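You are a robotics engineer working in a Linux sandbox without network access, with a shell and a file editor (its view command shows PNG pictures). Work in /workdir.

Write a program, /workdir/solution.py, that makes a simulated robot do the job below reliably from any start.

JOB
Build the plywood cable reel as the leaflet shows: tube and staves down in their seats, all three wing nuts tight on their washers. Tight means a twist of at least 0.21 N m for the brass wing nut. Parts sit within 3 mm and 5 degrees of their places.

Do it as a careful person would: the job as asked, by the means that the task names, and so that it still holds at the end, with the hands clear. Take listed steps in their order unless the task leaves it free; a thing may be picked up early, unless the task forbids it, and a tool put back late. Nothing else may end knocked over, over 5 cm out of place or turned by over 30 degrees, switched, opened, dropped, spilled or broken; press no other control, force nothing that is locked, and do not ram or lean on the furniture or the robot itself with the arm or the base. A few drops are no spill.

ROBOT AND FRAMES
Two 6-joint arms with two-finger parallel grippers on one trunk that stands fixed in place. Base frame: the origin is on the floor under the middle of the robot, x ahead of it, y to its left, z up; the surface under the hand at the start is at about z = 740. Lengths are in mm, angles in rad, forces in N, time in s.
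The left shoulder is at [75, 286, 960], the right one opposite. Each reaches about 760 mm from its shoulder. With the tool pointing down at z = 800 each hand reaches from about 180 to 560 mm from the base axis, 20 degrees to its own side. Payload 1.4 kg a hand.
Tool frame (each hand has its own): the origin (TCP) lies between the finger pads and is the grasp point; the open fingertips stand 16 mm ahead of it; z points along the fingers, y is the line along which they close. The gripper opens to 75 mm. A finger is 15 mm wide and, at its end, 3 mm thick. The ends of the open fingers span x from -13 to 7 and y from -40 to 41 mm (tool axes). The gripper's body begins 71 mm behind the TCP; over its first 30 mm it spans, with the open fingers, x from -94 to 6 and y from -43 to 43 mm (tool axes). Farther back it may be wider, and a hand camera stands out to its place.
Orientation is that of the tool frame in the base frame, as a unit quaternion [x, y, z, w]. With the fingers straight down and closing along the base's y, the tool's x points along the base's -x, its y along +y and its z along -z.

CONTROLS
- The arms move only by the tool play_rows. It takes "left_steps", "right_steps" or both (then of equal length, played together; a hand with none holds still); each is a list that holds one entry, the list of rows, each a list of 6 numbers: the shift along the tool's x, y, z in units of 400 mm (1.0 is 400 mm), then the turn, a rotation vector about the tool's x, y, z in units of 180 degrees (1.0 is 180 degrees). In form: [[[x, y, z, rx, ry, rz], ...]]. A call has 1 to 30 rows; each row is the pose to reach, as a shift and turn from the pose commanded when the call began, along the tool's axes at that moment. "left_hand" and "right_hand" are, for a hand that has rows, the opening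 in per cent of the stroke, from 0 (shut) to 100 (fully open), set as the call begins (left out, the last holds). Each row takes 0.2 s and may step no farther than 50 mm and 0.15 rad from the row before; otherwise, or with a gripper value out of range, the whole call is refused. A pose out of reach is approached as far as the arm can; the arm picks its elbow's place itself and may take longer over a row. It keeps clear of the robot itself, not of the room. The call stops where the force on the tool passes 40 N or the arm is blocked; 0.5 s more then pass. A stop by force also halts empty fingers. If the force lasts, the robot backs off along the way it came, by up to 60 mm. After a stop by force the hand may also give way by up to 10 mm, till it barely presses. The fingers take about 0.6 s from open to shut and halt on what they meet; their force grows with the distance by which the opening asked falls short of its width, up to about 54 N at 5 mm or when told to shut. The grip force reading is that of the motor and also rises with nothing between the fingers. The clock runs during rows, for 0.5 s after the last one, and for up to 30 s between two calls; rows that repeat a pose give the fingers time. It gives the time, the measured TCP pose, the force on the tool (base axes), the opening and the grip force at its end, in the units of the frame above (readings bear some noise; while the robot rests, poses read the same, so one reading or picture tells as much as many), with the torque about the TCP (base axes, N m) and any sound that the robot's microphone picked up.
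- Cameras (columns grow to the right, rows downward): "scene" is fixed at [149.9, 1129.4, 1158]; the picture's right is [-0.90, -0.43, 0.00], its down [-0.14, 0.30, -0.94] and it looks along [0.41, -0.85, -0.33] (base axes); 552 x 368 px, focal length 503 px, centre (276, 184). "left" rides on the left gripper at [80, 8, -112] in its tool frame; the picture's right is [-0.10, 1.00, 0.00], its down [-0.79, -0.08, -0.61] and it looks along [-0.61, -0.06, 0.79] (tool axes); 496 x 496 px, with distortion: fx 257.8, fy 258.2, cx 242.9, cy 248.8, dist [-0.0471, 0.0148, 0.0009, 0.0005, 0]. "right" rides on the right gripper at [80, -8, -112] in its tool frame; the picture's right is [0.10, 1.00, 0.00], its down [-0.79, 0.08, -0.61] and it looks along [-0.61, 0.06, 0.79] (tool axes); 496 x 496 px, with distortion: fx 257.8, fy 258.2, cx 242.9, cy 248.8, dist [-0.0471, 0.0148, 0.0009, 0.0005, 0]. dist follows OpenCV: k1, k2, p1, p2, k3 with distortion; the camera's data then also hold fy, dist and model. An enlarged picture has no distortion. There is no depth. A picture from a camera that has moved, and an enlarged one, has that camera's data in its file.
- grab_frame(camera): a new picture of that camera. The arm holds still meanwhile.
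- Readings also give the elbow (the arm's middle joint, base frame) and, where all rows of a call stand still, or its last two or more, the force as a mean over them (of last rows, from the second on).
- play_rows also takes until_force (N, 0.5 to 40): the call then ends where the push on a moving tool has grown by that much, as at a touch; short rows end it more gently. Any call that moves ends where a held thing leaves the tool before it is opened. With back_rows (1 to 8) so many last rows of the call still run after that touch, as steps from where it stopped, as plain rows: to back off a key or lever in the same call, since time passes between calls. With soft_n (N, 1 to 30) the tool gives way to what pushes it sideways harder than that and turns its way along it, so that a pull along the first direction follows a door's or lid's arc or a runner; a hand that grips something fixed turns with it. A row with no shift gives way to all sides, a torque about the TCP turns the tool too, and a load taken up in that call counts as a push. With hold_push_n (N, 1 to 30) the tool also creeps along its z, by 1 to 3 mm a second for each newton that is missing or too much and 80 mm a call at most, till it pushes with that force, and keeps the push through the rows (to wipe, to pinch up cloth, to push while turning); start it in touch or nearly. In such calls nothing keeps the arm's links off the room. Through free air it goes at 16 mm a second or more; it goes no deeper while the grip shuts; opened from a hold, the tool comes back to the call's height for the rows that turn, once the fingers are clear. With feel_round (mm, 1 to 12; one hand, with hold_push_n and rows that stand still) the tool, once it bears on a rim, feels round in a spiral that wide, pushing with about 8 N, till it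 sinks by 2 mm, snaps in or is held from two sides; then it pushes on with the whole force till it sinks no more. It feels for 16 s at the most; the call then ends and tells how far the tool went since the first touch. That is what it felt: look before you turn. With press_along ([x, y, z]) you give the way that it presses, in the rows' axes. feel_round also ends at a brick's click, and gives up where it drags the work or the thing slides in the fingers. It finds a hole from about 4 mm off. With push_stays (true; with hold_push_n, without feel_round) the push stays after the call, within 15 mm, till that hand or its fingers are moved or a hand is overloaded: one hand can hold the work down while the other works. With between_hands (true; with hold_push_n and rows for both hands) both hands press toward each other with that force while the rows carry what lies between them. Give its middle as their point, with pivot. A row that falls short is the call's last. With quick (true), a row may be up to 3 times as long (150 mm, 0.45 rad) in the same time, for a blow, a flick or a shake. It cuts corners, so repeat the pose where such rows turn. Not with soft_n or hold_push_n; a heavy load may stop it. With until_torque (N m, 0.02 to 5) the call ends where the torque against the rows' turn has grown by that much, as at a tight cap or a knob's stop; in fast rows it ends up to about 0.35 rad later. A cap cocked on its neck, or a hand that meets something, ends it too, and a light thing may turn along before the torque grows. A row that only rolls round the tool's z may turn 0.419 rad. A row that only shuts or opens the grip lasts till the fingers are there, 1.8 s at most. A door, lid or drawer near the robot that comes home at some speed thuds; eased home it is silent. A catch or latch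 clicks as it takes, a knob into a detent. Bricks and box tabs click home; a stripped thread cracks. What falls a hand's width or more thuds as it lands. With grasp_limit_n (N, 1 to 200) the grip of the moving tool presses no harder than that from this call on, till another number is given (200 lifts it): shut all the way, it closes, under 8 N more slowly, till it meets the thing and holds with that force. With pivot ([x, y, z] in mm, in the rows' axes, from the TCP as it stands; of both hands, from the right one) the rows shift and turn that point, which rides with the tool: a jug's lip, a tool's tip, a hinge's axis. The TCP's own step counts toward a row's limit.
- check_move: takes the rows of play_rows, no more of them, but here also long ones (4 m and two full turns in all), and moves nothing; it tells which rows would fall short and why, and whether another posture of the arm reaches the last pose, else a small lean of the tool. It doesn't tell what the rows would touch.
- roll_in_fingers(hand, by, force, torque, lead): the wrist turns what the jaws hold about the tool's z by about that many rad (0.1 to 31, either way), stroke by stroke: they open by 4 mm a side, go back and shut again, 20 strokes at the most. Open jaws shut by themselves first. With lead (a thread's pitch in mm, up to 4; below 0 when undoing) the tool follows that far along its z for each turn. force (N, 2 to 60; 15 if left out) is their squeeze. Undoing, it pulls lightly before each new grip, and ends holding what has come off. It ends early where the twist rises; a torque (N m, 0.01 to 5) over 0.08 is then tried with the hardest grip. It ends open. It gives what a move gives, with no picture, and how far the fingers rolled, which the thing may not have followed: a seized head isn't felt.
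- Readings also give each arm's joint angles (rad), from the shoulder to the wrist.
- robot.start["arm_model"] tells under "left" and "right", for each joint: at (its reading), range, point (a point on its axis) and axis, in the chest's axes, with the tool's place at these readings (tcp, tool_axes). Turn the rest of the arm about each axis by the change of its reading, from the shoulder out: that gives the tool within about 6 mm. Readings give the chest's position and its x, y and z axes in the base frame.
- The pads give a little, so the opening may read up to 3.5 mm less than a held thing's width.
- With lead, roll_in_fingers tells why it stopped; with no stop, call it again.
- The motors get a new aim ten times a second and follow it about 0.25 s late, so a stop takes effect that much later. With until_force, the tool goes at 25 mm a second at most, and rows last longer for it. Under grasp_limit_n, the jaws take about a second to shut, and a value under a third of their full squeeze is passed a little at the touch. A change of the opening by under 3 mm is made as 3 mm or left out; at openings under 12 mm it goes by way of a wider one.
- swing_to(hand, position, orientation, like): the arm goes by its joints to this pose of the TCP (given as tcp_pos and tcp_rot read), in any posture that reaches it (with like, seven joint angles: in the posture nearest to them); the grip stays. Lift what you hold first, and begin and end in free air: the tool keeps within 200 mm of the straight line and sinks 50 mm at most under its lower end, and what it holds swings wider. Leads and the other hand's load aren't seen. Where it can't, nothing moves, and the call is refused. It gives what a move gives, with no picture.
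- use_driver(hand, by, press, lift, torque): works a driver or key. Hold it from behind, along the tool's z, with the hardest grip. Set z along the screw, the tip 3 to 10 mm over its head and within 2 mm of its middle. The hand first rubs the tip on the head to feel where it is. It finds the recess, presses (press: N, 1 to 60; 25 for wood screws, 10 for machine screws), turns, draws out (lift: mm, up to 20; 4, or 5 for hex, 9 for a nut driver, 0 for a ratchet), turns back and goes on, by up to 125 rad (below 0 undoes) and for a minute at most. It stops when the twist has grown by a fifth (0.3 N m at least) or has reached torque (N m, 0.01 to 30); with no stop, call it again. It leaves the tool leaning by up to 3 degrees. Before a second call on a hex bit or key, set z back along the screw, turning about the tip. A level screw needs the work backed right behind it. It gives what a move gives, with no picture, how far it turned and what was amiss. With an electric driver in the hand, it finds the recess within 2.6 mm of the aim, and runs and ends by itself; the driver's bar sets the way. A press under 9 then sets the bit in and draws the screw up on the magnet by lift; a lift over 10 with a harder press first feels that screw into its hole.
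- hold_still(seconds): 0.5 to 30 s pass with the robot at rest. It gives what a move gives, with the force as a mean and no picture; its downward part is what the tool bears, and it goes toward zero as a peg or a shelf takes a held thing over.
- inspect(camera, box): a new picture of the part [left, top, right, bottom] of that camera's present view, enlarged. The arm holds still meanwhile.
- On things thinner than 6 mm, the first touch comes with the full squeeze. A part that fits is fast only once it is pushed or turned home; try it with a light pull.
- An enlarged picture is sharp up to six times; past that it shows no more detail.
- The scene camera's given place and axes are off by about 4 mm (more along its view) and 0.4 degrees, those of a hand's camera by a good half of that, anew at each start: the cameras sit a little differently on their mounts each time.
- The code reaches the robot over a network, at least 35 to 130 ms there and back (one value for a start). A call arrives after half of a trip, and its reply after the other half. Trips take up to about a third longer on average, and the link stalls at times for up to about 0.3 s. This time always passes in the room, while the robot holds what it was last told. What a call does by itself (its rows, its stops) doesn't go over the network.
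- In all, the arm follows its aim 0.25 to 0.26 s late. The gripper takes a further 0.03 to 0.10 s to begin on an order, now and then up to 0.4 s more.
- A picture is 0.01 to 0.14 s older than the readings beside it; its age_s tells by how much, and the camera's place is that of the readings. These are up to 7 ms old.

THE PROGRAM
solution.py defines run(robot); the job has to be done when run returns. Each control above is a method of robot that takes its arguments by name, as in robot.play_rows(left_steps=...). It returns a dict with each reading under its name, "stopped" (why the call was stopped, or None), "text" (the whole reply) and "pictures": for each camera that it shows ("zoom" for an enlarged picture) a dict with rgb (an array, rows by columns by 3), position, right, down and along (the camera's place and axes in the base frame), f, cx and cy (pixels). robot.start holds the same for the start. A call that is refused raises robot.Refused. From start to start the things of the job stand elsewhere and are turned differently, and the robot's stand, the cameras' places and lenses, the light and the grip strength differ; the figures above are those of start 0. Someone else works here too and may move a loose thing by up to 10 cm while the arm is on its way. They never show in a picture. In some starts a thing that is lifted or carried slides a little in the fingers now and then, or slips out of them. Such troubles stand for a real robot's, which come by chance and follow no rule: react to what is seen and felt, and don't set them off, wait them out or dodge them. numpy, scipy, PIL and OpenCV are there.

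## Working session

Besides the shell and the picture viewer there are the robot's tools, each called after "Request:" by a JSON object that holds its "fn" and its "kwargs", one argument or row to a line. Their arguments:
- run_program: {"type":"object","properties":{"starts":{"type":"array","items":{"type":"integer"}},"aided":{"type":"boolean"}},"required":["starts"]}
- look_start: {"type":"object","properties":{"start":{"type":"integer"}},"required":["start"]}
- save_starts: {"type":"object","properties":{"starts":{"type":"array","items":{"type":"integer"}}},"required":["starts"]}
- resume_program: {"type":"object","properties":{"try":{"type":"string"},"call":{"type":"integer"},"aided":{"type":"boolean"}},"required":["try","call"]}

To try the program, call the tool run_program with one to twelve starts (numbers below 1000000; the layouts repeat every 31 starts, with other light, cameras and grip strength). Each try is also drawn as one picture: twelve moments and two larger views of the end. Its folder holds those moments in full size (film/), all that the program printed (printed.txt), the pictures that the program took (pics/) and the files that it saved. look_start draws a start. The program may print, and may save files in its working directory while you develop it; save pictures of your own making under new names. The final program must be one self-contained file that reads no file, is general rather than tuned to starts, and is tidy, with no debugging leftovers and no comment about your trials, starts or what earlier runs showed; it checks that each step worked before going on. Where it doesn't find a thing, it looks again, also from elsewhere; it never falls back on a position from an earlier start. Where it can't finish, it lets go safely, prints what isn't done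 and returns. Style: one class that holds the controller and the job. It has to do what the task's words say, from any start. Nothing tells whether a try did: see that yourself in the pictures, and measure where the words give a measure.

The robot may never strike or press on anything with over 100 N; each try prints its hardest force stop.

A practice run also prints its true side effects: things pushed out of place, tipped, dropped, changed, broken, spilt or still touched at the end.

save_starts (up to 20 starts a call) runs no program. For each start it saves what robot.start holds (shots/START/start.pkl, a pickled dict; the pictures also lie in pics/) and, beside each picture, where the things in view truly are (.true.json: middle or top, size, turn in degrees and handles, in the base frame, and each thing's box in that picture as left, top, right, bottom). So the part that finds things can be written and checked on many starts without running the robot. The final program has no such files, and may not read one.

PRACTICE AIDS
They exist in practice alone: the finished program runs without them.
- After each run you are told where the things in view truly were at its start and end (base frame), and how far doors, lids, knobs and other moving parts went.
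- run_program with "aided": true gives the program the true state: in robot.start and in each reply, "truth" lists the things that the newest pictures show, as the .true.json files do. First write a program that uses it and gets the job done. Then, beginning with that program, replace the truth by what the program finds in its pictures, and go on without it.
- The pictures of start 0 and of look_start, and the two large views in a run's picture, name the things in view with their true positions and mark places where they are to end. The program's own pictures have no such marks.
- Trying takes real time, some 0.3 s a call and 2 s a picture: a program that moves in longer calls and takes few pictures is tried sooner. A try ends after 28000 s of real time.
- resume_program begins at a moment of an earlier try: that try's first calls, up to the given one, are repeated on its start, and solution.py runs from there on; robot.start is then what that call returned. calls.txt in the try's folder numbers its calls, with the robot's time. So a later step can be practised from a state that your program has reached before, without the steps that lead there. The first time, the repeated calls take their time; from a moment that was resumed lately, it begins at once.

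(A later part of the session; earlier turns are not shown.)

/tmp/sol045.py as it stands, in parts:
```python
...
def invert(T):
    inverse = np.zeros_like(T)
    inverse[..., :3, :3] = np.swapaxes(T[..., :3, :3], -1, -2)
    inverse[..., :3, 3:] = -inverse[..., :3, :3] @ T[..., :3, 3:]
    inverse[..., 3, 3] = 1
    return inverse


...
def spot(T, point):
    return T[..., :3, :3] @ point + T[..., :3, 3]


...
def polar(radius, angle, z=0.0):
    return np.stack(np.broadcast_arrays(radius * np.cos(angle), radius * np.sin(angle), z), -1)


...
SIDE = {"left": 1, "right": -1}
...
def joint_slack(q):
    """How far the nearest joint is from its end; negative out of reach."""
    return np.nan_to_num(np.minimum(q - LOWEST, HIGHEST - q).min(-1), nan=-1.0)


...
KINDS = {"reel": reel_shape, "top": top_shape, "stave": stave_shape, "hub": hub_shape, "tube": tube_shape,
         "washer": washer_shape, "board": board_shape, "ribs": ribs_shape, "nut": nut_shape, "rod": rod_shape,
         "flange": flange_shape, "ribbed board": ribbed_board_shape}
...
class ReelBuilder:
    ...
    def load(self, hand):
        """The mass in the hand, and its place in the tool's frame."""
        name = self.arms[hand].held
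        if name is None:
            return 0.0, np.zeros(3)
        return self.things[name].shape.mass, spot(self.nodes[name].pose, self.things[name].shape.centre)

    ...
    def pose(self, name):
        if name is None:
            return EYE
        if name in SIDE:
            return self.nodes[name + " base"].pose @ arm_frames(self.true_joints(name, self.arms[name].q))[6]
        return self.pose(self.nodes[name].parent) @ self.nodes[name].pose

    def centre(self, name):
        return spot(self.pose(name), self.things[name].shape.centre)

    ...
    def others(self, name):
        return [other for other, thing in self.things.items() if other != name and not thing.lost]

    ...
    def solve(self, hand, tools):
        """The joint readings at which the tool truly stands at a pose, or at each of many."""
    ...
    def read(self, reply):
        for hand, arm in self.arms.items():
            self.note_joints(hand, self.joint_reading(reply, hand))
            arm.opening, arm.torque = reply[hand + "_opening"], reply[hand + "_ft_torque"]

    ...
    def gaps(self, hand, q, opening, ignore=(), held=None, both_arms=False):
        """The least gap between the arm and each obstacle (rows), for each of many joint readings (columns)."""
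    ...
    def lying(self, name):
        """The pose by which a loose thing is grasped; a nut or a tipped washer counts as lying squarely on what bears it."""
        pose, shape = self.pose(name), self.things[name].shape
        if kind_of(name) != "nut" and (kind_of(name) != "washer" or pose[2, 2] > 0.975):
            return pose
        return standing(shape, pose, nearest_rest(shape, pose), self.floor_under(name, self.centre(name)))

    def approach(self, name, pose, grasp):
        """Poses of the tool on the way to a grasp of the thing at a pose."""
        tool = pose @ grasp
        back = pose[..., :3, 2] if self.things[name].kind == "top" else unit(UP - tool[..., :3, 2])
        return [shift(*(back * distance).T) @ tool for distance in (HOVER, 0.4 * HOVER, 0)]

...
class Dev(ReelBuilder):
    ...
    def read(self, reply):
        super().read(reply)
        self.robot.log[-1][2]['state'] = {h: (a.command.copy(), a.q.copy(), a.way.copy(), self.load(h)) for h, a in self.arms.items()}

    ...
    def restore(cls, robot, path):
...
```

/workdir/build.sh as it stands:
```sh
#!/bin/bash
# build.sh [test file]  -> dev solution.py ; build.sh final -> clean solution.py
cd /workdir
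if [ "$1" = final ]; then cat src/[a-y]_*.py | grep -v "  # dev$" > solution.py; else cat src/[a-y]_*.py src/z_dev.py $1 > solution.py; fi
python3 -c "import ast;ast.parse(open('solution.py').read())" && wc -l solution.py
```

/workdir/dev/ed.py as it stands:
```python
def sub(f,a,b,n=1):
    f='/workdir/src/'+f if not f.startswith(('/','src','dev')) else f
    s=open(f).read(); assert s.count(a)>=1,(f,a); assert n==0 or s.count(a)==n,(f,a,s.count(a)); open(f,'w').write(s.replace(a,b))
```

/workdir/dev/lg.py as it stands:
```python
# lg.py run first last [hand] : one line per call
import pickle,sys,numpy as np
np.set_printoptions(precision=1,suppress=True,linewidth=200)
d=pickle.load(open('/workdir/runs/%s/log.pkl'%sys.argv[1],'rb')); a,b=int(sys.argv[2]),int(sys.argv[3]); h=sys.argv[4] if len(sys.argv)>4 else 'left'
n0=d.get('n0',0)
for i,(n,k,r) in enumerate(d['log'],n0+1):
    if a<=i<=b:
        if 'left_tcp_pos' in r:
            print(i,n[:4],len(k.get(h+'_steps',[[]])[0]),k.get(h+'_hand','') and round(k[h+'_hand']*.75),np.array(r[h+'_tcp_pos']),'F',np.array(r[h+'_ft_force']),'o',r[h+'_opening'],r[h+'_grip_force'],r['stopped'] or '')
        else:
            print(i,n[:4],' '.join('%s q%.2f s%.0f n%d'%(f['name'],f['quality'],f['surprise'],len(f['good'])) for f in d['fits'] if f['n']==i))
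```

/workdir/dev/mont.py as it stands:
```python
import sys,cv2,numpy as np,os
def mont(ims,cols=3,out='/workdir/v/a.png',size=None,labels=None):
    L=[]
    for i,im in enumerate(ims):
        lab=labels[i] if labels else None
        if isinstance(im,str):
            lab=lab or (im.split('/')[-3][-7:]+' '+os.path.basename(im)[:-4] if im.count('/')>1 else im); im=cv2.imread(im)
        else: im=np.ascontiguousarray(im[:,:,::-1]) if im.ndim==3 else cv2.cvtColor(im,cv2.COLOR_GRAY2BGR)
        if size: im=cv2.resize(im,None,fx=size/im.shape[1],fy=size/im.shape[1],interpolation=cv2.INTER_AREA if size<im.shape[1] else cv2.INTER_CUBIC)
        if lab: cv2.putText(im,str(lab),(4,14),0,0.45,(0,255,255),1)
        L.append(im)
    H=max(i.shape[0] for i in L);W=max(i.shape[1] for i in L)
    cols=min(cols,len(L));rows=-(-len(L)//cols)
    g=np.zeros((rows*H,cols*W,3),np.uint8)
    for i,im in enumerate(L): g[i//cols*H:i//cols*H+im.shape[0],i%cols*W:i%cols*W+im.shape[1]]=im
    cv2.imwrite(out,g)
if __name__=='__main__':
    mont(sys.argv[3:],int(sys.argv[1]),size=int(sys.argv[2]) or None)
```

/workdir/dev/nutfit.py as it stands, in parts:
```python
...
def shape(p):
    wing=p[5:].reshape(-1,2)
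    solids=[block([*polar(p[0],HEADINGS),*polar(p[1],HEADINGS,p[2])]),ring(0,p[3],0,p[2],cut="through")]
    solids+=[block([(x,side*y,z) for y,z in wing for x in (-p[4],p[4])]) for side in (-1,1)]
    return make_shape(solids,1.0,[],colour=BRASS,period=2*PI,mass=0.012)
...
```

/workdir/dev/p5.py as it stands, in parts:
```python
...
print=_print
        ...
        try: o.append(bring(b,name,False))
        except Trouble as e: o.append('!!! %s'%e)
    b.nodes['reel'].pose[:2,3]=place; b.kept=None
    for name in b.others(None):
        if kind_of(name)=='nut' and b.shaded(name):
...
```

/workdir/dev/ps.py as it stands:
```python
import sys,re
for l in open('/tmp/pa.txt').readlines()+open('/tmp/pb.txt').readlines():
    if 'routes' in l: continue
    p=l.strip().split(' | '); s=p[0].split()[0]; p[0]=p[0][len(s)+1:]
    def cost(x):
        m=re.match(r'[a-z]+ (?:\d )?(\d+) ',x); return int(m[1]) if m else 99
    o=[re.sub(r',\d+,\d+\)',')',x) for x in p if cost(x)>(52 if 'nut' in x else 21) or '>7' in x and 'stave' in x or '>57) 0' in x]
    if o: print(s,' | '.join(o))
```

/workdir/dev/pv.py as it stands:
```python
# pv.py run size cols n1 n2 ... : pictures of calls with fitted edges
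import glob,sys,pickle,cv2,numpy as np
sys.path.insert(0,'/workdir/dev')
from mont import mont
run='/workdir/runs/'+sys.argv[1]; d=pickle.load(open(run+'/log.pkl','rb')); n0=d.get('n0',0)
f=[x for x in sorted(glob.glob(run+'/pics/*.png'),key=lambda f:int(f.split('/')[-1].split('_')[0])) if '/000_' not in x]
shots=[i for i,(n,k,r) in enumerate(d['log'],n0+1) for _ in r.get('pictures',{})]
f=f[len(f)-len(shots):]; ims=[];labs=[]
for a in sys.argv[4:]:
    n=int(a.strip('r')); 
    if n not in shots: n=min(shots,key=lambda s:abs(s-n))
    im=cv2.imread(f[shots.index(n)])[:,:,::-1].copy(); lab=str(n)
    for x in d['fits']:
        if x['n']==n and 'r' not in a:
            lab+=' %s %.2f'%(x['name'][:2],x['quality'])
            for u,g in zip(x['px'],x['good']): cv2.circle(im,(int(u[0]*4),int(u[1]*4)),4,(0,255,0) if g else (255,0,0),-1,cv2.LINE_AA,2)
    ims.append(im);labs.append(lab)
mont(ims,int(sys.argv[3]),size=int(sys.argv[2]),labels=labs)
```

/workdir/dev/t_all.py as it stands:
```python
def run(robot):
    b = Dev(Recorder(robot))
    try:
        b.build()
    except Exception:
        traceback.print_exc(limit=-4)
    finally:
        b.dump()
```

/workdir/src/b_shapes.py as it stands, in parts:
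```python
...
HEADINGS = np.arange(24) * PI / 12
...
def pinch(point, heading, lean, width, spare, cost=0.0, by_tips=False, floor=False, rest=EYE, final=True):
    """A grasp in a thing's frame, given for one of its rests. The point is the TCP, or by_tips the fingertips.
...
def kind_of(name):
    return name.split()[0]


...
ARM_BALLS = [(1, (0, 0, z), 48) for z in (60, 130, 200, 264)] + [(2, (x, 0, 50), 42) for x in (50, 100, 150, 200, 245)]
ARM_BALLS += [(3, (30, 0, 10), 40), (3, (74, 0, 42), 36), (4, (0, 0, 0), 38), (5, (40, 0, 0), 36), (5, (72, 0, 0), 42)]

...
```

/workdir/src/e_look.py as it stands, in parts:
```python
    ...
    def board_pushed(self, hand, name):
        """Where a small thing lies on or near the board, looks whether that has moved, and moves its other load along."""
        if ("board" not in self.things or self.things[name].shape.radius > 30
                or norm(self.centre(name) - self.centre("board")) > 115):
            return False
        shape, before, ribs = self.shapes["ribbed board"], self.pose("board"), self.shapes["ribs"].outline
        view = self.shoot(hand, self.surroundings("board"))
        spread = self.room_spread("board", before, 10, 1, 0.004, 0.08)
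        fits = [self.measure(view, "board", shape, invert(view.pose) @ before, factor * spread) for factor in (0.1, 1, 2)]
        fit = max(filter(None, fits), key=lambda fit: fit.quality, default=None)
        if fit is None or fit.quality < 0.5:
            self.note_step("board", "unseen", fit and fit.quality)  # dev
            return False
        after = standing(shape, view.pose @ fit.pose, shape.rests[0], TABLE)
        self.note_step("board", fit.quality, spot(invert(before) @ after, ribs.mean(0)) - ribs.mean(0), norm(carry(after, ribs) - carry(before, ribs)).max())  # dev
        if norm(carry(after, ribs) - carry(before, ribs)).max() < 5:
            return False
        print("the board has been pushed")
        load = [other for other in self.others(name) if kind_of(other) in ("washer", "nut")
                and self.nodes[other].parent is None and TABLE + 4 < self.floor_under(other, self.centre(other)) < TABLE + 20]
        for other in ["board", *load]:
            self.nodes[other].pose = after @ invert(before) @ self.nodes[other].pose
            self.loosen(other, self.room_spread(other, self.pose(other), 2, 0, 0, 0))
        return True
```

View /workdir/v/a.png

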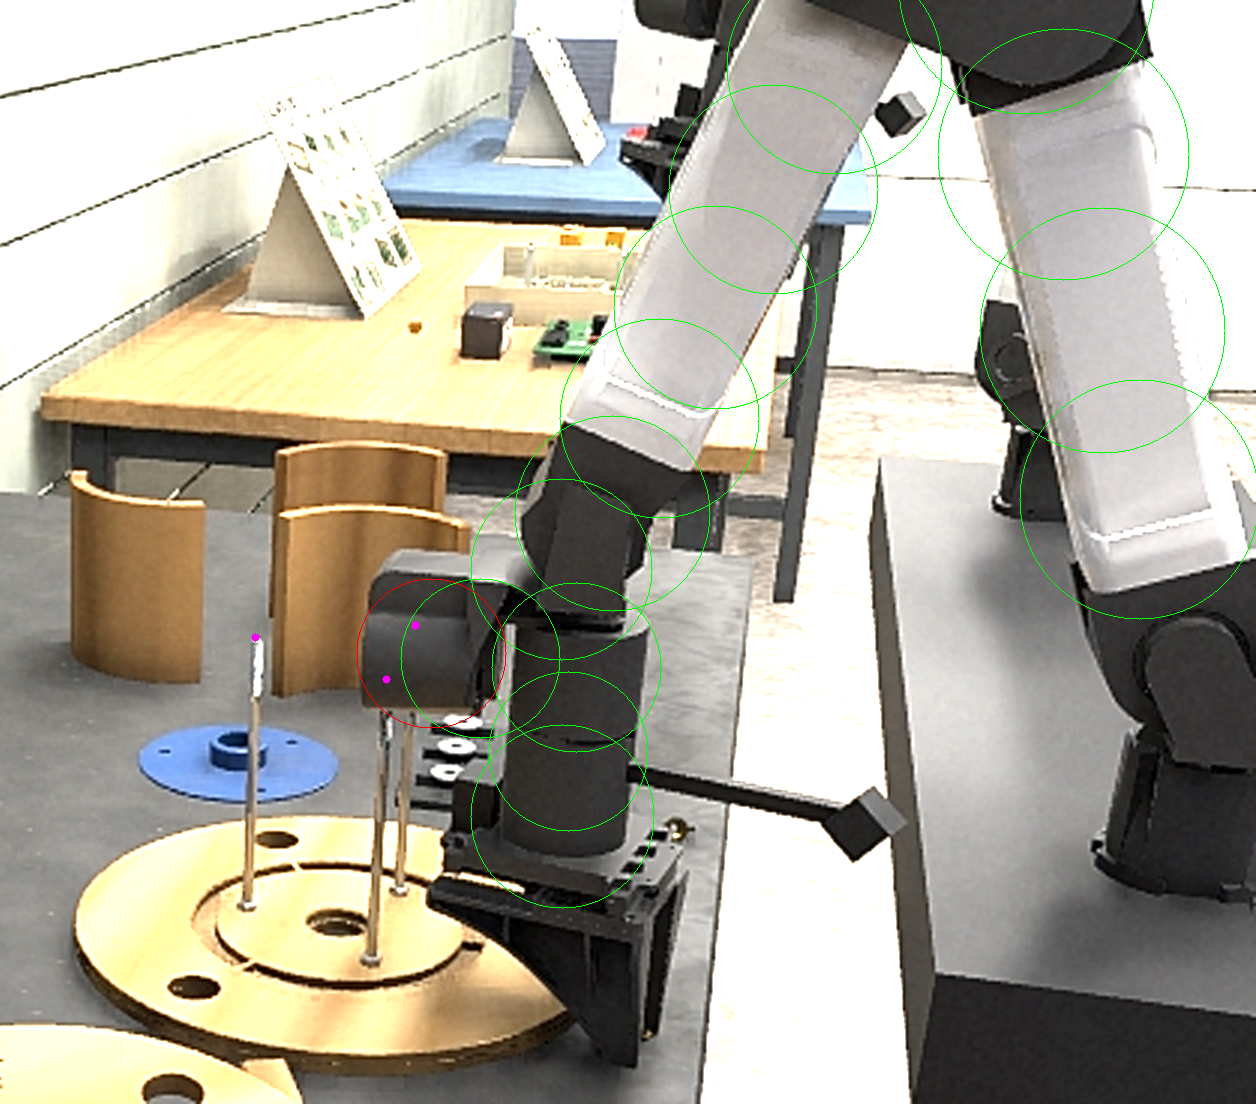

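```bash
cd /workdir; python3 - <<'E'
exec(open('/workdir/dev/ed.py').read())
sub('b_shapes.py','''ARM_BALLS += [(3, (30, 0, 10), 40), (3, (74, 0, 42), 36), (4, (0, 0, 0), 38), (5, (40, 0, 0), 36), (5, (72, 0, 0), 42)]''','''ARM_BALLS += [(3, (30, 0, 10), 40), (3, (74, 0, 42), 36), (3, (72, 0, 68), 34), (4, (0, 0, 0), 38)]
ARM_BALLS += [(5, (40, 0, 0), 36), (5, (72, 0, 0), 42)]''')
sub('e_look.py','print("the board has been pushed")','print("the board is not quite where it was")')
E
grep -n "ARM_BALLS" src/*.py | cut -c1-140; (timeout 550 python3 dev/p5.py 100 101 102 103 104 105 106 107 108 > /tmp/pa.txt 2>&1 &) ; (timeout 550 python3 dev/p5.py 119 120 122 123 124 112 113 114 115 > /tmp/pb.txt 2>&1 &); sed -n 98,122p runs/045_start82/steps.txt | grep -v "twist\|stroke" | cut -c1-150;  sed -n 38,50p runs/045_start110/steps.txt | cut -c1-150; grep -B3 -A6 "look right" runs/045_start81/steps.txt | cut -c1-150
```

```text
src/b_shapes.py:280:ARM_BALLS = [(1, (0, 0, z), 48) for z in (60, 130, 200, 264)] + [(2, (x, 0, 50), 42) for x in (50, 100, 150, 200, 245)]
src/b_shapes.py:281:ARM_BALLS += [(3, (30, 0, 10), 40), (3, (74, 0, 42), 36), (3, (72, 0, 68), 34), (4, (0, 0, 0), 38)]
src/b_shapes.py:282:ARM_BALLS += [(5, (40, 0, 0), 36), (5, (72, 0, 0), 42)]
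src/g_plan.py:8:        places = [carry(frames[6], gripper[:, :3])] + [spot(frames[i], np.array(at))[:, None] for i, at, _ in ARM_BALLS]
src/g_plan.py:9:        radii = np.r_[gripper[:, 3], [radius for _, _, radius in ARM_BALLS]]
src/g_plan.py:18:        outer = np.r_[np.ones(balls.shape[1] - len(ARM_BALLS)), [link > 2 for link, _, _ in ARM_BALLS]] > 0
src/g_plan.py:36:            bounds = np.vstack([bounds, balls[-len(ARM_BALLS) - 1:] + [0, 0, 0, 10],
[444 633s] END nut 1 done
[444 633s] plan nut 0 r2/21 l1/5
[451 649s] nut 0 regrasp [ 2.83 -0.17 15.24]
[457 656s] plan nut 0 r370/17 l1/5
[463 671s] plan nut 0 l1/5
[473 692s] plan nut 0 l370/1
[482 709s] find flange 0.95 [426. 209. 878.] 0
!! the reel was not where it had been
[482 709s] RECOVER
[482 709s] plan nut 0 l370/9
[496 729s] nut 0 lowered 2.02
[498 735s] nut 0 started -5.21
[194 309s] top seated True [ 0.42 -0.24 -0.11  0.24 -0.07 -0.03] 0.48
[194 309s] END top done
[194 309s] plan hub l206/9
!! the jaws missed the hub
[201 320s] RECOVER
[203 324s] plan hub l207/8
!! the hub is not where it was
[205 326s] RECOVER
[210 338s] find hub 0.9 [ 645. -170.  740.] 1
[210 338s] plan hub r175/14
[219 351s] plan hub r216/12
[237 371s] hub lowered 12.37
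[238 372s] hub pressed -1.38
[449 679s] plan nut 1 l370/33 l2/22 l1/5
[455 694s] plan nut 1 l2/22 l1/5
[463 711s] plan nut 1 l370/19 l1/5
!! the nut 1 doesn't look right in the fingers
[470 727s] plan nut 1 l1/5
[479 745s] plan nut 1 l370/2
[490 761s] nut 1 lowered 5.2
[492 767s] nut 1 started -5.83
[497 775s] nut 1 stroke -5.98 3.13 11.9
[502 784s] nut 1 stroke -6.49 3.13 11.6
```

```bash
cd /workdir; python3 dev/lg.py 045_start110 194 206 left 2>&1 | cut -c1-160; python3 dev/pv.py 045_start110 420 3 196 198 199 200 204 205 2>&1 | tail -3; python3 dev/lg.py 045_start82 473 483 left 2>&1 | cut -c1-200
```

```text
194 insp rod 0 q0.70 s0 n73 rod 1 q0.81 s0 n67 rod 2 q0.79 s0 n66 top q0.88 s0 n161
195 play 15 50 [ 582.7 -124.5  814.6] F [ 2.5 -0.4  3.4] o 50.4 0.0 
196 insp hub q0.90 s7 n182
197 play 8  [ 599.4 -139.6  773.1] F [-12.4  10.9   3.9] o 50.4 0.0 
198 play 2  [ 599.9 -140.3  775.1] F [ 5.7 -5.6 -0.8] o 50.4 0.2 
199 insp hub q0.78 s5 n169
200 play 1 0.0 [ 600.8 -140.9  778.1] F [-9.2  6.2  0.7] o 0.0 44.5 
201 play 1 50 [ 600.8 -141.1  778.2] F [-3.8  3.5  0.5] o 49.8 0.0 
202 play 1 50 [ 601.4 -140.5  778.8] F [-6.2  4.2 -0.5] o 49.8 0.0 
203 play 9  [ 585.9 -123.5  820.2] F [10.2 -9.5 -2.5] o 49.8 0.1 
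204 play 6 50 [ 578.8 -128.8  818.6] F [ 0.7  0.4 -0.6] o 49.8 0.0 
205 insp hub q0.07 s1 n191
206 play 24  [ 267.5  442.8 1002.2] F [5.3 1.7 2.8] o 49.8 0.0 
473 insp nut 0 q0.89 s2 n104
474 play 12  [391.2 176.6 948.4] F [-6.8  2.2 -2.1] o 11.8 30.0 
475 insp nut 0 q0.94 s3 n86
476 insp top q0.42 s5 n99 hub q0.53 s1 n101 washer 0 q0.90 s7 n49 washer 1 q1.00 s6 n44 rod 0 q0.82 s2 n40 rod 1 q0.44 s1 n64 rod 2 q0.29 s0 n59 nut 0 q0.90 s0 n103
477 grab flange q0.96 s0 n159
478 play 10  [ 298.9  371.4 1000.6] F [5.  0.8 2.9] o 11.5 29.1 
479 play 0  [ 297.8  371.2 1000.2] F [ 5.7 -0.8  2.8] o 11.5 29.7 
480 grab flange q0.89 s3 n192
481 play 0  [ 297.6  371.3 1000.1] F [4.7 0.5 1.5] o 11.5 29.6 
482 grab flange q0.95 s6 n183
483 play 0  [296.9 371.2 999.9] F [ 4.5 -0.3  1.3] o 11.5 29.4 
```

View /workdir/v/a.png

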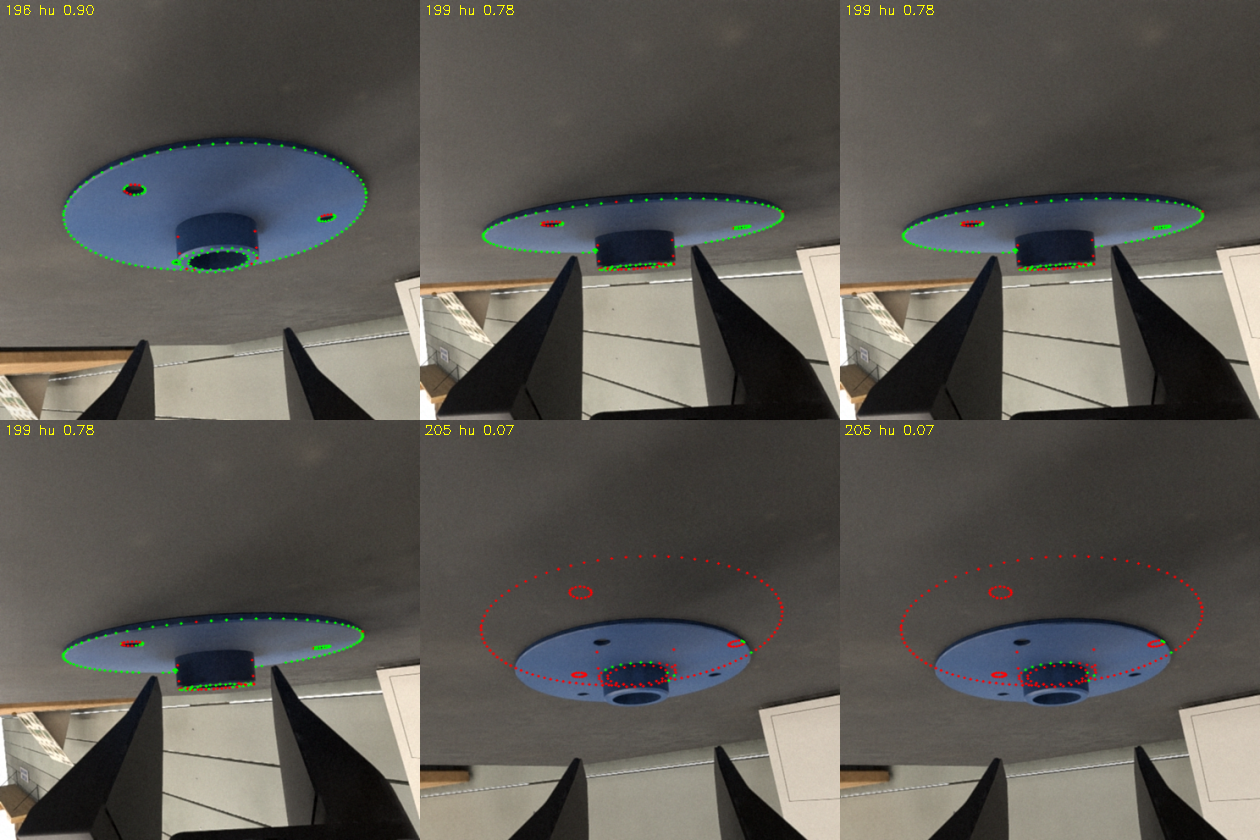

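```bash
cd /workdir; grep -n "def hub_shape\|def make_hub\|def hub" -A22 src/b_shapes.py | head -60; cat > /tmp/g1.py <<'E'
exec(open('/workdir/dev/replay.py').read())
import re
print=_print
np.set_printoptions(precision=1,suppress=True,linewidth=200)
shapes={k:m() for k,m in KINDS.items()}
for run in sorted(glob.glob('/workdir/runs/04[45]_*')+glob.glob('/workdir/runs/038_*')):
    d=pickle.load(open(run+'/log.pkl','rb')); out=[]
    class R: n=0; t=0
    b=Dev.restore(R(),sorted(glob.glob(run+'/snap*'))[-1])
    plans=[(int(m[1]),m[2],m[3],int(m[4])) for m in re.finditer(r'\[(\d+) \d+s\] plan (tube|hub|stave \d) ([lr])(\d+)',open(run+'/steps.txt').read())]
    for (n,name,h,g),nxt in zip(plans,plans[1:]+[(9999,)]):
        sh=shapes[kind_of(name)]
        if g>=len(sh.grasps): continue
        hand={'l':'left','r':'right'}[h]
        close=[i for i,(c,k,r) in enumerate(d['log'],1) if n<i<=min(nxt[0],n+14) and k.get(hand+'_hand')==0]
        if not close: continue
        f=[f for f in d['fits'] if f['n']==close[0]-1 and f['name']==name]
        if not f: continue
        P=invert(b.pose(hand))@b.pose(hand+' camera')@f[0]['pose']
        G=sh.grasps[g].pose
        want=spot(invert(G),sh.centre*[1,1,0]+[0,0,G[2,3]]); got=spot(P,sh.centre*[1,1,0]+[0,0,G[2,3]])
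        e=(P@G)[:3,3] if kind_of(name)=='stave' else got-want
        r=d['log'][close[0]-1][2]
        out.append('%s%s%s%s'%(name[0],h.upper(),e,'!!' if r[hand+'_opening']<1 else ''))
    print(run[-11:],' '.join(out))
E
python3 /tmp/g1.py
```

```text
204:def hub_shape():
205-    solids = [ring(0, 62, 0, HUB_PLATE), ring(0, 17, HUB_PLATE, 16), ring(0, 13.3, 0, 16, cut="through")]
206-    solids += [ring(0, 3.5, 0, HUB_PLATE, at, cut="through") for at in ROD_PLACES]
207-    grasps = [pinch(HUB_PLATE * UP, heading, lean, 34, 16, abs(lean - 0.2), floor=True) for heading in HEADINGS
208-              for lean in (-0.4, -0.2, 0, 0.2, 0.4, 0.6, 0.75, 0.85)]
209-    grasps += [pinch(polar(-3, heading, 7), heading, 0.95, 34, 16, 4.0, by_tips=True) for heading in HEADINGS]
210-    return make_shape(solids, 4.0, grasps, BLUE, 2 * PI / 3, 0.1)
211-
212-
213-def washer_shape():
214-    grasps = [pinch(-RIB * UP, heading, lean, 22, 14, 2 * abs(lean - 0.25), floor=True) for heading in HEADINGS
215-              for lean in (-0.2, 0, 0.2, 0.4, 0.6, 0.75)]
216-    grasps += [pinch(0 * UP, heading, lean, 22, 14, 20 + 10 * lean, floor=True) for heading in HEADINGS
217-               for lean in (0, 0.3, 0.6, 0.8)]
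218-    grasps += [pinch(0 * UP, heading, lean, None, 40, 35, floor=True, final=False) for heading in HEADINGS for lean in (0.2, 0.6)]
219-    return make_shape([ring(3.3, 11.5, 0, 2)], 1.8, grasps, STEEL, 0, 0.006)
220-
221-
222-def nut_shape():
223-    """The origin is the middle of the bearing face; the wings reach along y."""
224-    wing = [(6.8, 1.7), (13, 4.9), (16.5, 13.9), (14, 18), (9, 17), (4.9, 8.2)]
225-    solids = [block([*polar(7, HEADINGS), *polar(5.9, HEADINGS, 8)]), ring(0, 3.3, 0, 8, cut="through")]
226-    solids += [block([(x, side * y, z) for y, z in wing for x in (-1.5, 1.5)]) for side in (-1, 1)]
038_start63 tL[-0.7  0.8 -1.5] sL[2.  0.3 1.1] sR[-0.6  0.4  0.6] sL[3.8 1.  2.2] sR[ 0.4 -1.7  0.3] sR[-1.  -0.9  0.3] sR[ 0.1  0.8 -0.1] sL[-1.1 -0.7 -0.9] hL[ 0.3 -3.4 -0.6]
038_start65 tL[1.  0.8 0.9] sR[ 0.7  2.  -1.6] sL[-1.3  0.5 -1.7] sL[1.2 0.3 1.1] sR[2.8 0.1 0.1] sL[ 1.4  1.8 -0.2] hL[ 0.1 -0.9 -1.1]Traceback (most recent call last):
  File "/tmp/g1.py", line 9, in <module>
    b=Dev.restore(R(),sorted(glob.glob(run+'/snap*'))[-1])
                      ~~~~~~~~~~~~~~~~~~~~~~~~~~~~~~~^^^^
IndexError: list index out of range
```

```bash
cd /workdir; sed -i "s|    class R: n=0; t=0|    class R: n=0; t=0\n    if not glob.glob(run+'/snap*'): continue|" /tmp/g1.py; python3 /tmp/g1.py 2>&1 | sed 's/ s[LR]\[[^]]*\]//g' | cut -c1-250; grep -n "def pinch" -A16 src/b_shapes.py; sed -n '/def settle/,/def lower/p' src/f_move.py
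```

```text
038_start63 tL[-0.7  0.8 -1.5] hL[ 0.3 -3.4 -0.6]
038_start65 tL[1.  0.8 0.9] hL[ 0.1 -0.9 -1.1]
038_start70 tR[1.7 3.2 1.1] tL[ 1.2 -0.7  3.1] hL[ 0.9  3.3 -0.7]
038_start71 tL[ 1.  -1.6  0.3] hL[1.1 0.1 0.7]
038_start72 tL[-3.4 -0.5 -3.5] hR[2.2 1.3 0.6] hL[ 0.4 -1.8 -0.3]
038_start73 tL[1.5 0.1 0.1] tL[-0.   0.6  0.3]
038_start93 tL[-0.2 -1.1  0.3] hR[-0.  -0.3  0.7] hR[ 0.4 -0.7 -0.1] hL[-0.8 -3.4  0. ]
44_start100 tL[-2.   0.5 -3.1] hL[-0.7 -1.  -0.8]
44_start104 tL[-0.8  0.8  1.2] hL[-0.6 -2.6 -0.3]
044_start75 tL[-3.8 -3.5 -0.4] hL[ 0.1 -1.3 -0.1]
044_start77 tL[-0.6  1.1 -1.1] hL[ 1.6 -1.6 -2. ]
044_start79 tL[ 1.1 -1.   1.6] tL[ 2.5 -1.4  3.5]
044_start80 tL[-1.   0.2  1.4] hL[-0.1 -2.6 -0.8]
044_start86 tL[ 2.4 -1.6  1.4] tL[-0.  -0.8 -0.4]
044_start90 tL[ 1.1 -0.5  0.6] tL[-0.3 -0.4  0.1] hL[ 0.8 -6.6 -1.3]
45_start110 tL[-1.6  0.3  0.1] tL[-1.6 -0.4  0.4] hL[0.3 0.1 0. ]!! hR[-1.   0.3 -2.7]
45_start117 tL[-0.4 -1.1  1.8] tL[0.5 0.6 2.9] hL[ 1.6  1.5 -0. ]
045_start81 tL[-1.9 -0.1 -0.2] hL[ 0.6 -2.  -0.9]
045_start82 tL[-2.   0.5 -2.5] hL[ 1.8 -1.2 -0.7]
130:def pinch(point, heading, lean, width, spare, cost=0.0, by_tips=False, floor=False, rest=EYE, final=True):
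131-    """A grasp in a thing's frame, given for one of its rests. The point is the TCP, or by_tips the fingertips.
132-
133-    With floor the fingertips stand on a surface there. Without a width, the thing turns as it likes in the jaws. The jaws
134-    come wider by spare; where that is negative, they hold by spreading in a hole.
135-    """
136-    pose = pointing(point, heading, lean)
137-    if by_tips or floor:
138-        x = 5 * np.sin(1.6 * lean)
139-        pose = shift(z=6 * abs(np.sin(lean)) - x * np.sin(lean)) @ pose @ shift(-x, 0, -FINGERTIP)
140-    return SimpleNamespace(pose=invert(rest) @ pose, up=rest[2, :3], width=width, opening=(width or 0) + spare, cost=cost,
141-                           shut=width + 12 if spare < 0 else 0, floor=floor, final=final, held=invert(pose) @ rest)
142-
143-
144-def drive_holes():
145-    return [ring(0, 12.65, -PLY, 0, at, cut="through") for at in polar(105.0, THIRDS)]
146-
    def settle(self, hand, goal, allowed, focus=np.zeros(3), tries=7):
        """Brings a point of the tool to its goal within what is allowed in level, height, tilt and yaw.

        Where no height is given, it brings the point to where a turn of the shoulder alone lowers it onto the goal.
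        Gives how many corrections that took.
        """
        level, height, tilt, yaw = allowed
        weights, stalls = 1 / np.array([level, level, height or 1, tilt, tilt, yaw]), 1.0
        for count in range(tries):
            error, slope = self.offsets(hand, goal, focus)
            if norm(error[:2]) > 6 or norm(error[3:5]) > tilt + 0.05 or abs(error[5]) > yaw + 0.05:
                self.glide(hand, [goal if height else self.poised(hand, goal)], step=4)
                continue
            if height is None:
                if not 0.3 * POISE < -error[2] < 2 * POISE:
                    self.lower(hand, -error[2] - POISE - stalls * np.sign(error[2] + POISE), focus)
                    stalls += 2.5
                    continue
                share = slope[:, 1] / slope[2, 1]
                error, slope = error - share * error[2], slope - np.outer(share, slope[2])
            error, slope = weights * error, weights[:, None] * slope
            self.note_settle(hand, count, error)  # dev
            if max(norm(error[:2]), abs(error[2]), norm(error[3:5]), abs(error[5])) < 1:
                return count
            steps = np.linalg.pinv(slope * JOINT_SETS[:, None], 1e-6) @ error * JOINT_SETS
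            noise = norm(slope.T) * 0.6 * (PULSE_NOISE * JOINT_SETS + 0.2 * np.abs(steps))
            step = steps[np.argmin(norm(steps @ slope.T - error) ** 2 + norm(noise) ** 2 + norm(steps / 0.04) ** 2)]
            if np.abs(step).max() > 0.025:
                self.play({hand: self.arms[hand].q + np.array([step / 2, step])})
            else:
                self.nudge(hand, step * 0.014 / max(0.014, np.abs(step).max()))
        return tries

    def poised(self, hand, goal, height=POISE):
        """The pose a little above the goal from which a turn of the shoulder alone lowers the tool onto it."""
        base = self.nodes[hand + " base"].pose
        true = arm_joints(invert(base) @ goal)
        if joint_slack(true) < -0.2:
            raise Trouble("a pose is out of reach")
        true[1] -= height / (norm((goal - base)[:2, 3]) - 20)
        return base @ arm_frames(true)[6]

    def lower(self, hand, depth, focus=np.zeros(3)):
```

```bash
cd /workdir; grep -h "plan hub" runs/0[34]*/steps.txt | awk '{print $5}' | sed 's/\/.*//' | grep -E "[lr](19[2-9]|20[0-9]|21[0-5])" | wc -l; grep -E "plan hub [lr](19[2-9]|20[0-9]|21[0-5])/" runs/0[34]*/steps.txt | cut -c1-90; python3 - <<'E'
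exec(open('/workdir/dev/ed.py').read())
sub('b_shapes.py','''    grasps += [pinch(polar(-3, heading, 7), heading, 0.95, 34, 16, 4.0, by_tips=True) for heading in HEADINGS]
''','''    grasps += [pinch(polar(beyond, heading, 6), heading, 0.95, 34, 16, cost, by_tips=True) for heading in HEADINGS
               for beyond, cost in ((2, 4.0), (-2, 14.0))]
''')
E
cat /tmp/pa.txt /tmp/pb.txt | grep -c routes; python3 dev/ps.py | cut -c1-330
```

```text
7
runs/030_start7/steps.txt:[212 304s] plan hub l210/6
runs/036_start24/steps.txt:[444 564s] plan hub l209/6
runs/038_start71/steps.txt:[246 365s] plan hub l209/7
runs/038_start72/steps.txt:[219 287s] plan hub r192/27 l159/4
runs/044_start100/steps.txt:[202 284s] plan hub l210/6
runs/045_start110/steps.txt:[194 309s] plan hub l206/9
runs/045_start110/steps.txt:[203 324s] plan hub l207/8
0
0 stave 2 24 R(57>57) R(57>57) L(29>29) 3s
19 stave 1 13 L(72>72) L(29>29) 1s
```

```bash
cd /workdir; sed -i 's/polar(beyond, heading, 6)/polar(beyond, heading, 7)/' src/b_shapes.py; sleep 420; cat /tmp/pa.txt /tmp/pb.txt | grep -c "tube"; python3 dev/ps.py | cut -c1-330
```

```text
18
0 stave 2 24 R(57>57) R(57>57) L(29>29) 3s
3 SHADE nut 1 18 L~(46>46) 1s
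4 stave 0 30 R(57>57) L(72>72) L(0>0) 2s
5 stave 1 25 R(43>43) L(43>43) 1s | stave 2 43 R(57>57) 1s
8 stave 2 26 R(57>57) R(43>43) 1s
19 stave 1 13 L(72>72) L(29>29) 1s
24 SHADE nut 1 45 R~(17>17) 2s
12 !!! nut 2 no way to move the nut 2
13 stave 2 15 L(72>72) L(29>29) 1s
14 stave 2 24 R(72>72) R(14>14) L(43>43) 1s
15 stave 1 13 L(72>72) L(14>14) 2s | nut 1 54 L~(11>11) L(0>87) L(15>15) 12s
```

```bash
cd /workdir; grep "^12 " /tmp/pb.txt | cut -c1-900; head -12 dev/replay.py; cat dev/p7.py | head -40; ls runs | grep -E "start(12|43|74)$"
```

```text
12 hub 6 R(23>23,12,13) 0s | nut 0 17 R~(11>11,19,9) 1s | tube 4 L(43>43,15,18) 2s | stave 0 0 R(14>14,15,8) 0s | stave 1 2 R(29>29,17,13) 0s | stave 2 13 R(57>57,14,13) R(29>29,23,25) 1s | top 1 L(29>20,18,11) 0s | hub 4 R(23>23,8,15) 0s | washer 0 16 R(35>34,10,12) 3s | washer 1 16 R(35>34,11,12) 2s | washer 2 17 R(35>34,11,13) 1s | nut 0 21 R(0>87,16,23) L(15>15,14,9) 6s | nut 1 44 R~(17>17,11,6) R(0>87,18,30) L(15>15,14,7) 10s | !!! nut 2 no way to move the nut 2
12 routes: max 0.3s mean 0.05s rows 14.2
import time,sys,glob,json,pickle,os
sys.path.insert(0,'/workdir/dev')
for f in sorted(glob.glob('/workdir/src/*.py')): 
    pass
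_src=''.join(open(f).read() for f in sorted(glob.glob('/workdir/src/[a-z]_*.py')))
open('/tmp/all_%d.py'%os.getpid(),'w').write(_src)
exec(compile(_src,'/tmp/all_%d.py'%os.getpid(),'exec'))
from mont import mont
class Replay:
    class Refused(Exception): pass
    def __init__(self,run):
        d=pickle.load(open(run+'/log.pkl','rb')); self.start=d['start']; self.log=d['log']; self.i=0
# dry run up to a named part, then pickle-less interactive debugging:  exec after setting S (layout) and UPTO
src=open('/workdir/dev/p5.py').read(); exec(src[:src.index('for s in map')])
def upto(s,stop):
    b=Dev.restore(R(),glob.glob(f'/workdir/snaps/{s}/*.pkl')[0]); b.say=lambda *a:0; b.place_board()
    place,blk=b.choose_station(); b.kept=(b.centre('reel')[:2],place)
    for name in blk: bring(b,name,False)
    b.nodes['reel'].pose[:2,3]=place; b.kept=None
    for name in ['tube','stave 0','stave 1','stave 2','top','hub','washer 0','washer 1','washer 2','nut 0','nut 1','nut 2']:
        if name==stop: return b
        if name.startswith('nut') or FULL: bring(b,name); continue
        b.anchor(name,None,b.seats(name)[0],np.ones(6)); b.reparent(name,'reel'); b.things[name].seat=b.nodes[name].pose
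FULL=False
def labels(b,hand,ignore=(),held=None):
    return ['platform','trunk']+['heldplat']*(held is not None)+['table','rest','back']+[n for n in b.others(held) if not {n,b.nodes[n].parent}&{hand,*ignore}]
def why(b,hand,q,opening,ignore=(),held=None,both=False):
    g=b.gaps(hand,np.atleast_2d(q),opening,ignore,held,both).min(1); L=labels(b,hand,ignore,held); L+=['arm']*(len(g)-len(L))
    return ' '.join('%s:%.0f'%(L[i],g[i]) for i in np.argsort(g)[:3])
009_start12
025_start12
031_start12
032_start43
```

```bash
cd /workdir; cat > /tmp/n1.py <<'E'
src=open('/workdir/dev/p5.py').read()
src=src.replace("except Trouble as e:\n            o.append('!!! %s %s'%(name,e)); ","except Trouble as e:\n            print(o); raise SystemExit\n            ")
import sys
try: exec(src)
except SystemExit: pass
np.set_printoptions(precision=1,suppress=True,linewidth=200)
for n in b.things: print(n,b.centre(n),b.things[n].lost)
name='nut 2'; b.things[name].lost=False
pose=b.lying(name); print(b.pose(name),pose)
gs=[g for g in b.things[name].shape.grasps if pose[2,:3]@g.up>0.97]
def labels(b,hand,ignore=(),held=None):
    return ['guard','platform','trunk']+['table','rest','back']+[n for n in b.others(held) if not {n,b.nodes[n].parent}&{hand,*ignore}]
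for hand in SIDE:
    res=[]
    for g in gs:
        tools=np.array(b.approach(name,pose,g.pose)); q=b.solve(hand,tools)
        if joint_slack(q).min()>0.035:
            G=b.gaps(hand,q,g.opening,[name]).min(1); L=labels(b,hand,[name]); res.append((G.min(),g.width,round(np.degrees(np.arccos(-tools[0][2,2]))),' '.join('%s:%.1f'%(L[i],G[i]) for i in np.argsort(G)[:3])))
    for r in sorted(res,key=lambda r:-r[0])[:6]: print(hand,r)
E
timeout 500 python3 /tmp/n1.py 112 2>&1 | cut -c1-260 | tail -50
```

```text
['hub 6 R(23>23,12,13) 0s', 'nut 0 17 R~(11>11,19,9) 1s', 'tube 4 L(43>43,15,18) 2s', 'stave 0 0 R(14>14,15,8) 0s', 'stave 1 2 R(29>29,17,13) 0s', 'stave 2 13 R(57>57,14,13) R(29>29,23,25) 1s', 'top 1 L(29>20,18,11) 0s', 'hub 4 R(23>23,8,15) 0s', 'washer 0 16 
reel [353.   49.9 746.7] False
top [351.2  53.3 878.3] False
stave 0 [302.9  20.8 809.8] False
stave 1 [403.5  25.2 809.8] False
stave 2 [349.5 110.1 809.7] False
hub [351.9  51.2 886.7] False
tube [352.   52.  814.5] False
washer 0 [394.9  29.8 887.3] False
washer 1 [311.8  25.9 887.3] False
washer 2 [349.9  99.8 887.2] False
board [ 368.  -223.6  744. ] False
ribs [ 402.2 -223.3  747.8] False
nut 0 [349.7 100.2 895.1] False
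nut 1 [311.7  26.3 895.1] False
nut 2 [450.1  -0.2 746.8] True
rod 0 [349.7 100.  887.8] False
rod 1 [311.6  26.1 887.8] False
rod 2 [394.6  30.  887.9] False
[[  1.   0.   0. 450.]
 [  0.   1.   0.   0.]
 [  0.   0.   1. 740.]
 [  0.   0.   0.   1.]] [[  1.    0.    0.  450. ]
 [  0.    1.    0.    0. ]
 [  0.    0.    1.  750.5]
 [  0.    0.    0.    1. ]]
left (np.float64(-34.18562105307665), None, 3, 'top:-34.2 hub:-17.9 stave 1:-3.5')
left (np.float64(-35.614498699920475), None, 11, 'top:-35.6 stave 1:-3.9 reel:-2.0')
left (np.float64(-38.67226061802685), None, 3, 'top:-38.7 hub:-14.5 stave 1:-13.5')
left (np.float64(-40.17371150023017), None, 3, 'top:-40.2 stave 1:-3.6 reel:-2.3')
left (np.float64(-43.72457842257136), 13.5, 15, 'top:-43.7 stave 1:-19.3 hub:-5.3')
left (np.float64(-44.42909554400108), None, 17, 'top:-44.4 stave 1:-20.1 hub:-9.9')
right (np.float64(-17.002335773199462), None, 11, 'top:-17.0 rod 2:-13.6 washer 0:-10.7')
right (np.float64(-19.053756579297502), None, 11, 'top:-19.1 hub:-8.6 washer 0:-4.3')
right (np.float64(-21.517356650538762), None, 11, 'top:-21.5 hub:-2.6 reel:-2.0')
right (np.float64(-26.683886856763163), None, 46, 'top:-26.7 stave 1:-2.5 reel:-1.7')
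right (np.float64(-30.832917142283087), None, 3, 'top:-30.8 hub:-17.9 tube:-14.6')
right (np.float64(-31.39020848681184), None, 46, 'top:-31.4 stave 1:-10.8 reel:-1.7')
```

```bash
cd /workdir; ./build.sh dev/t_all.py; cp -r src bak/047
```

```text
2739 solution.py
```

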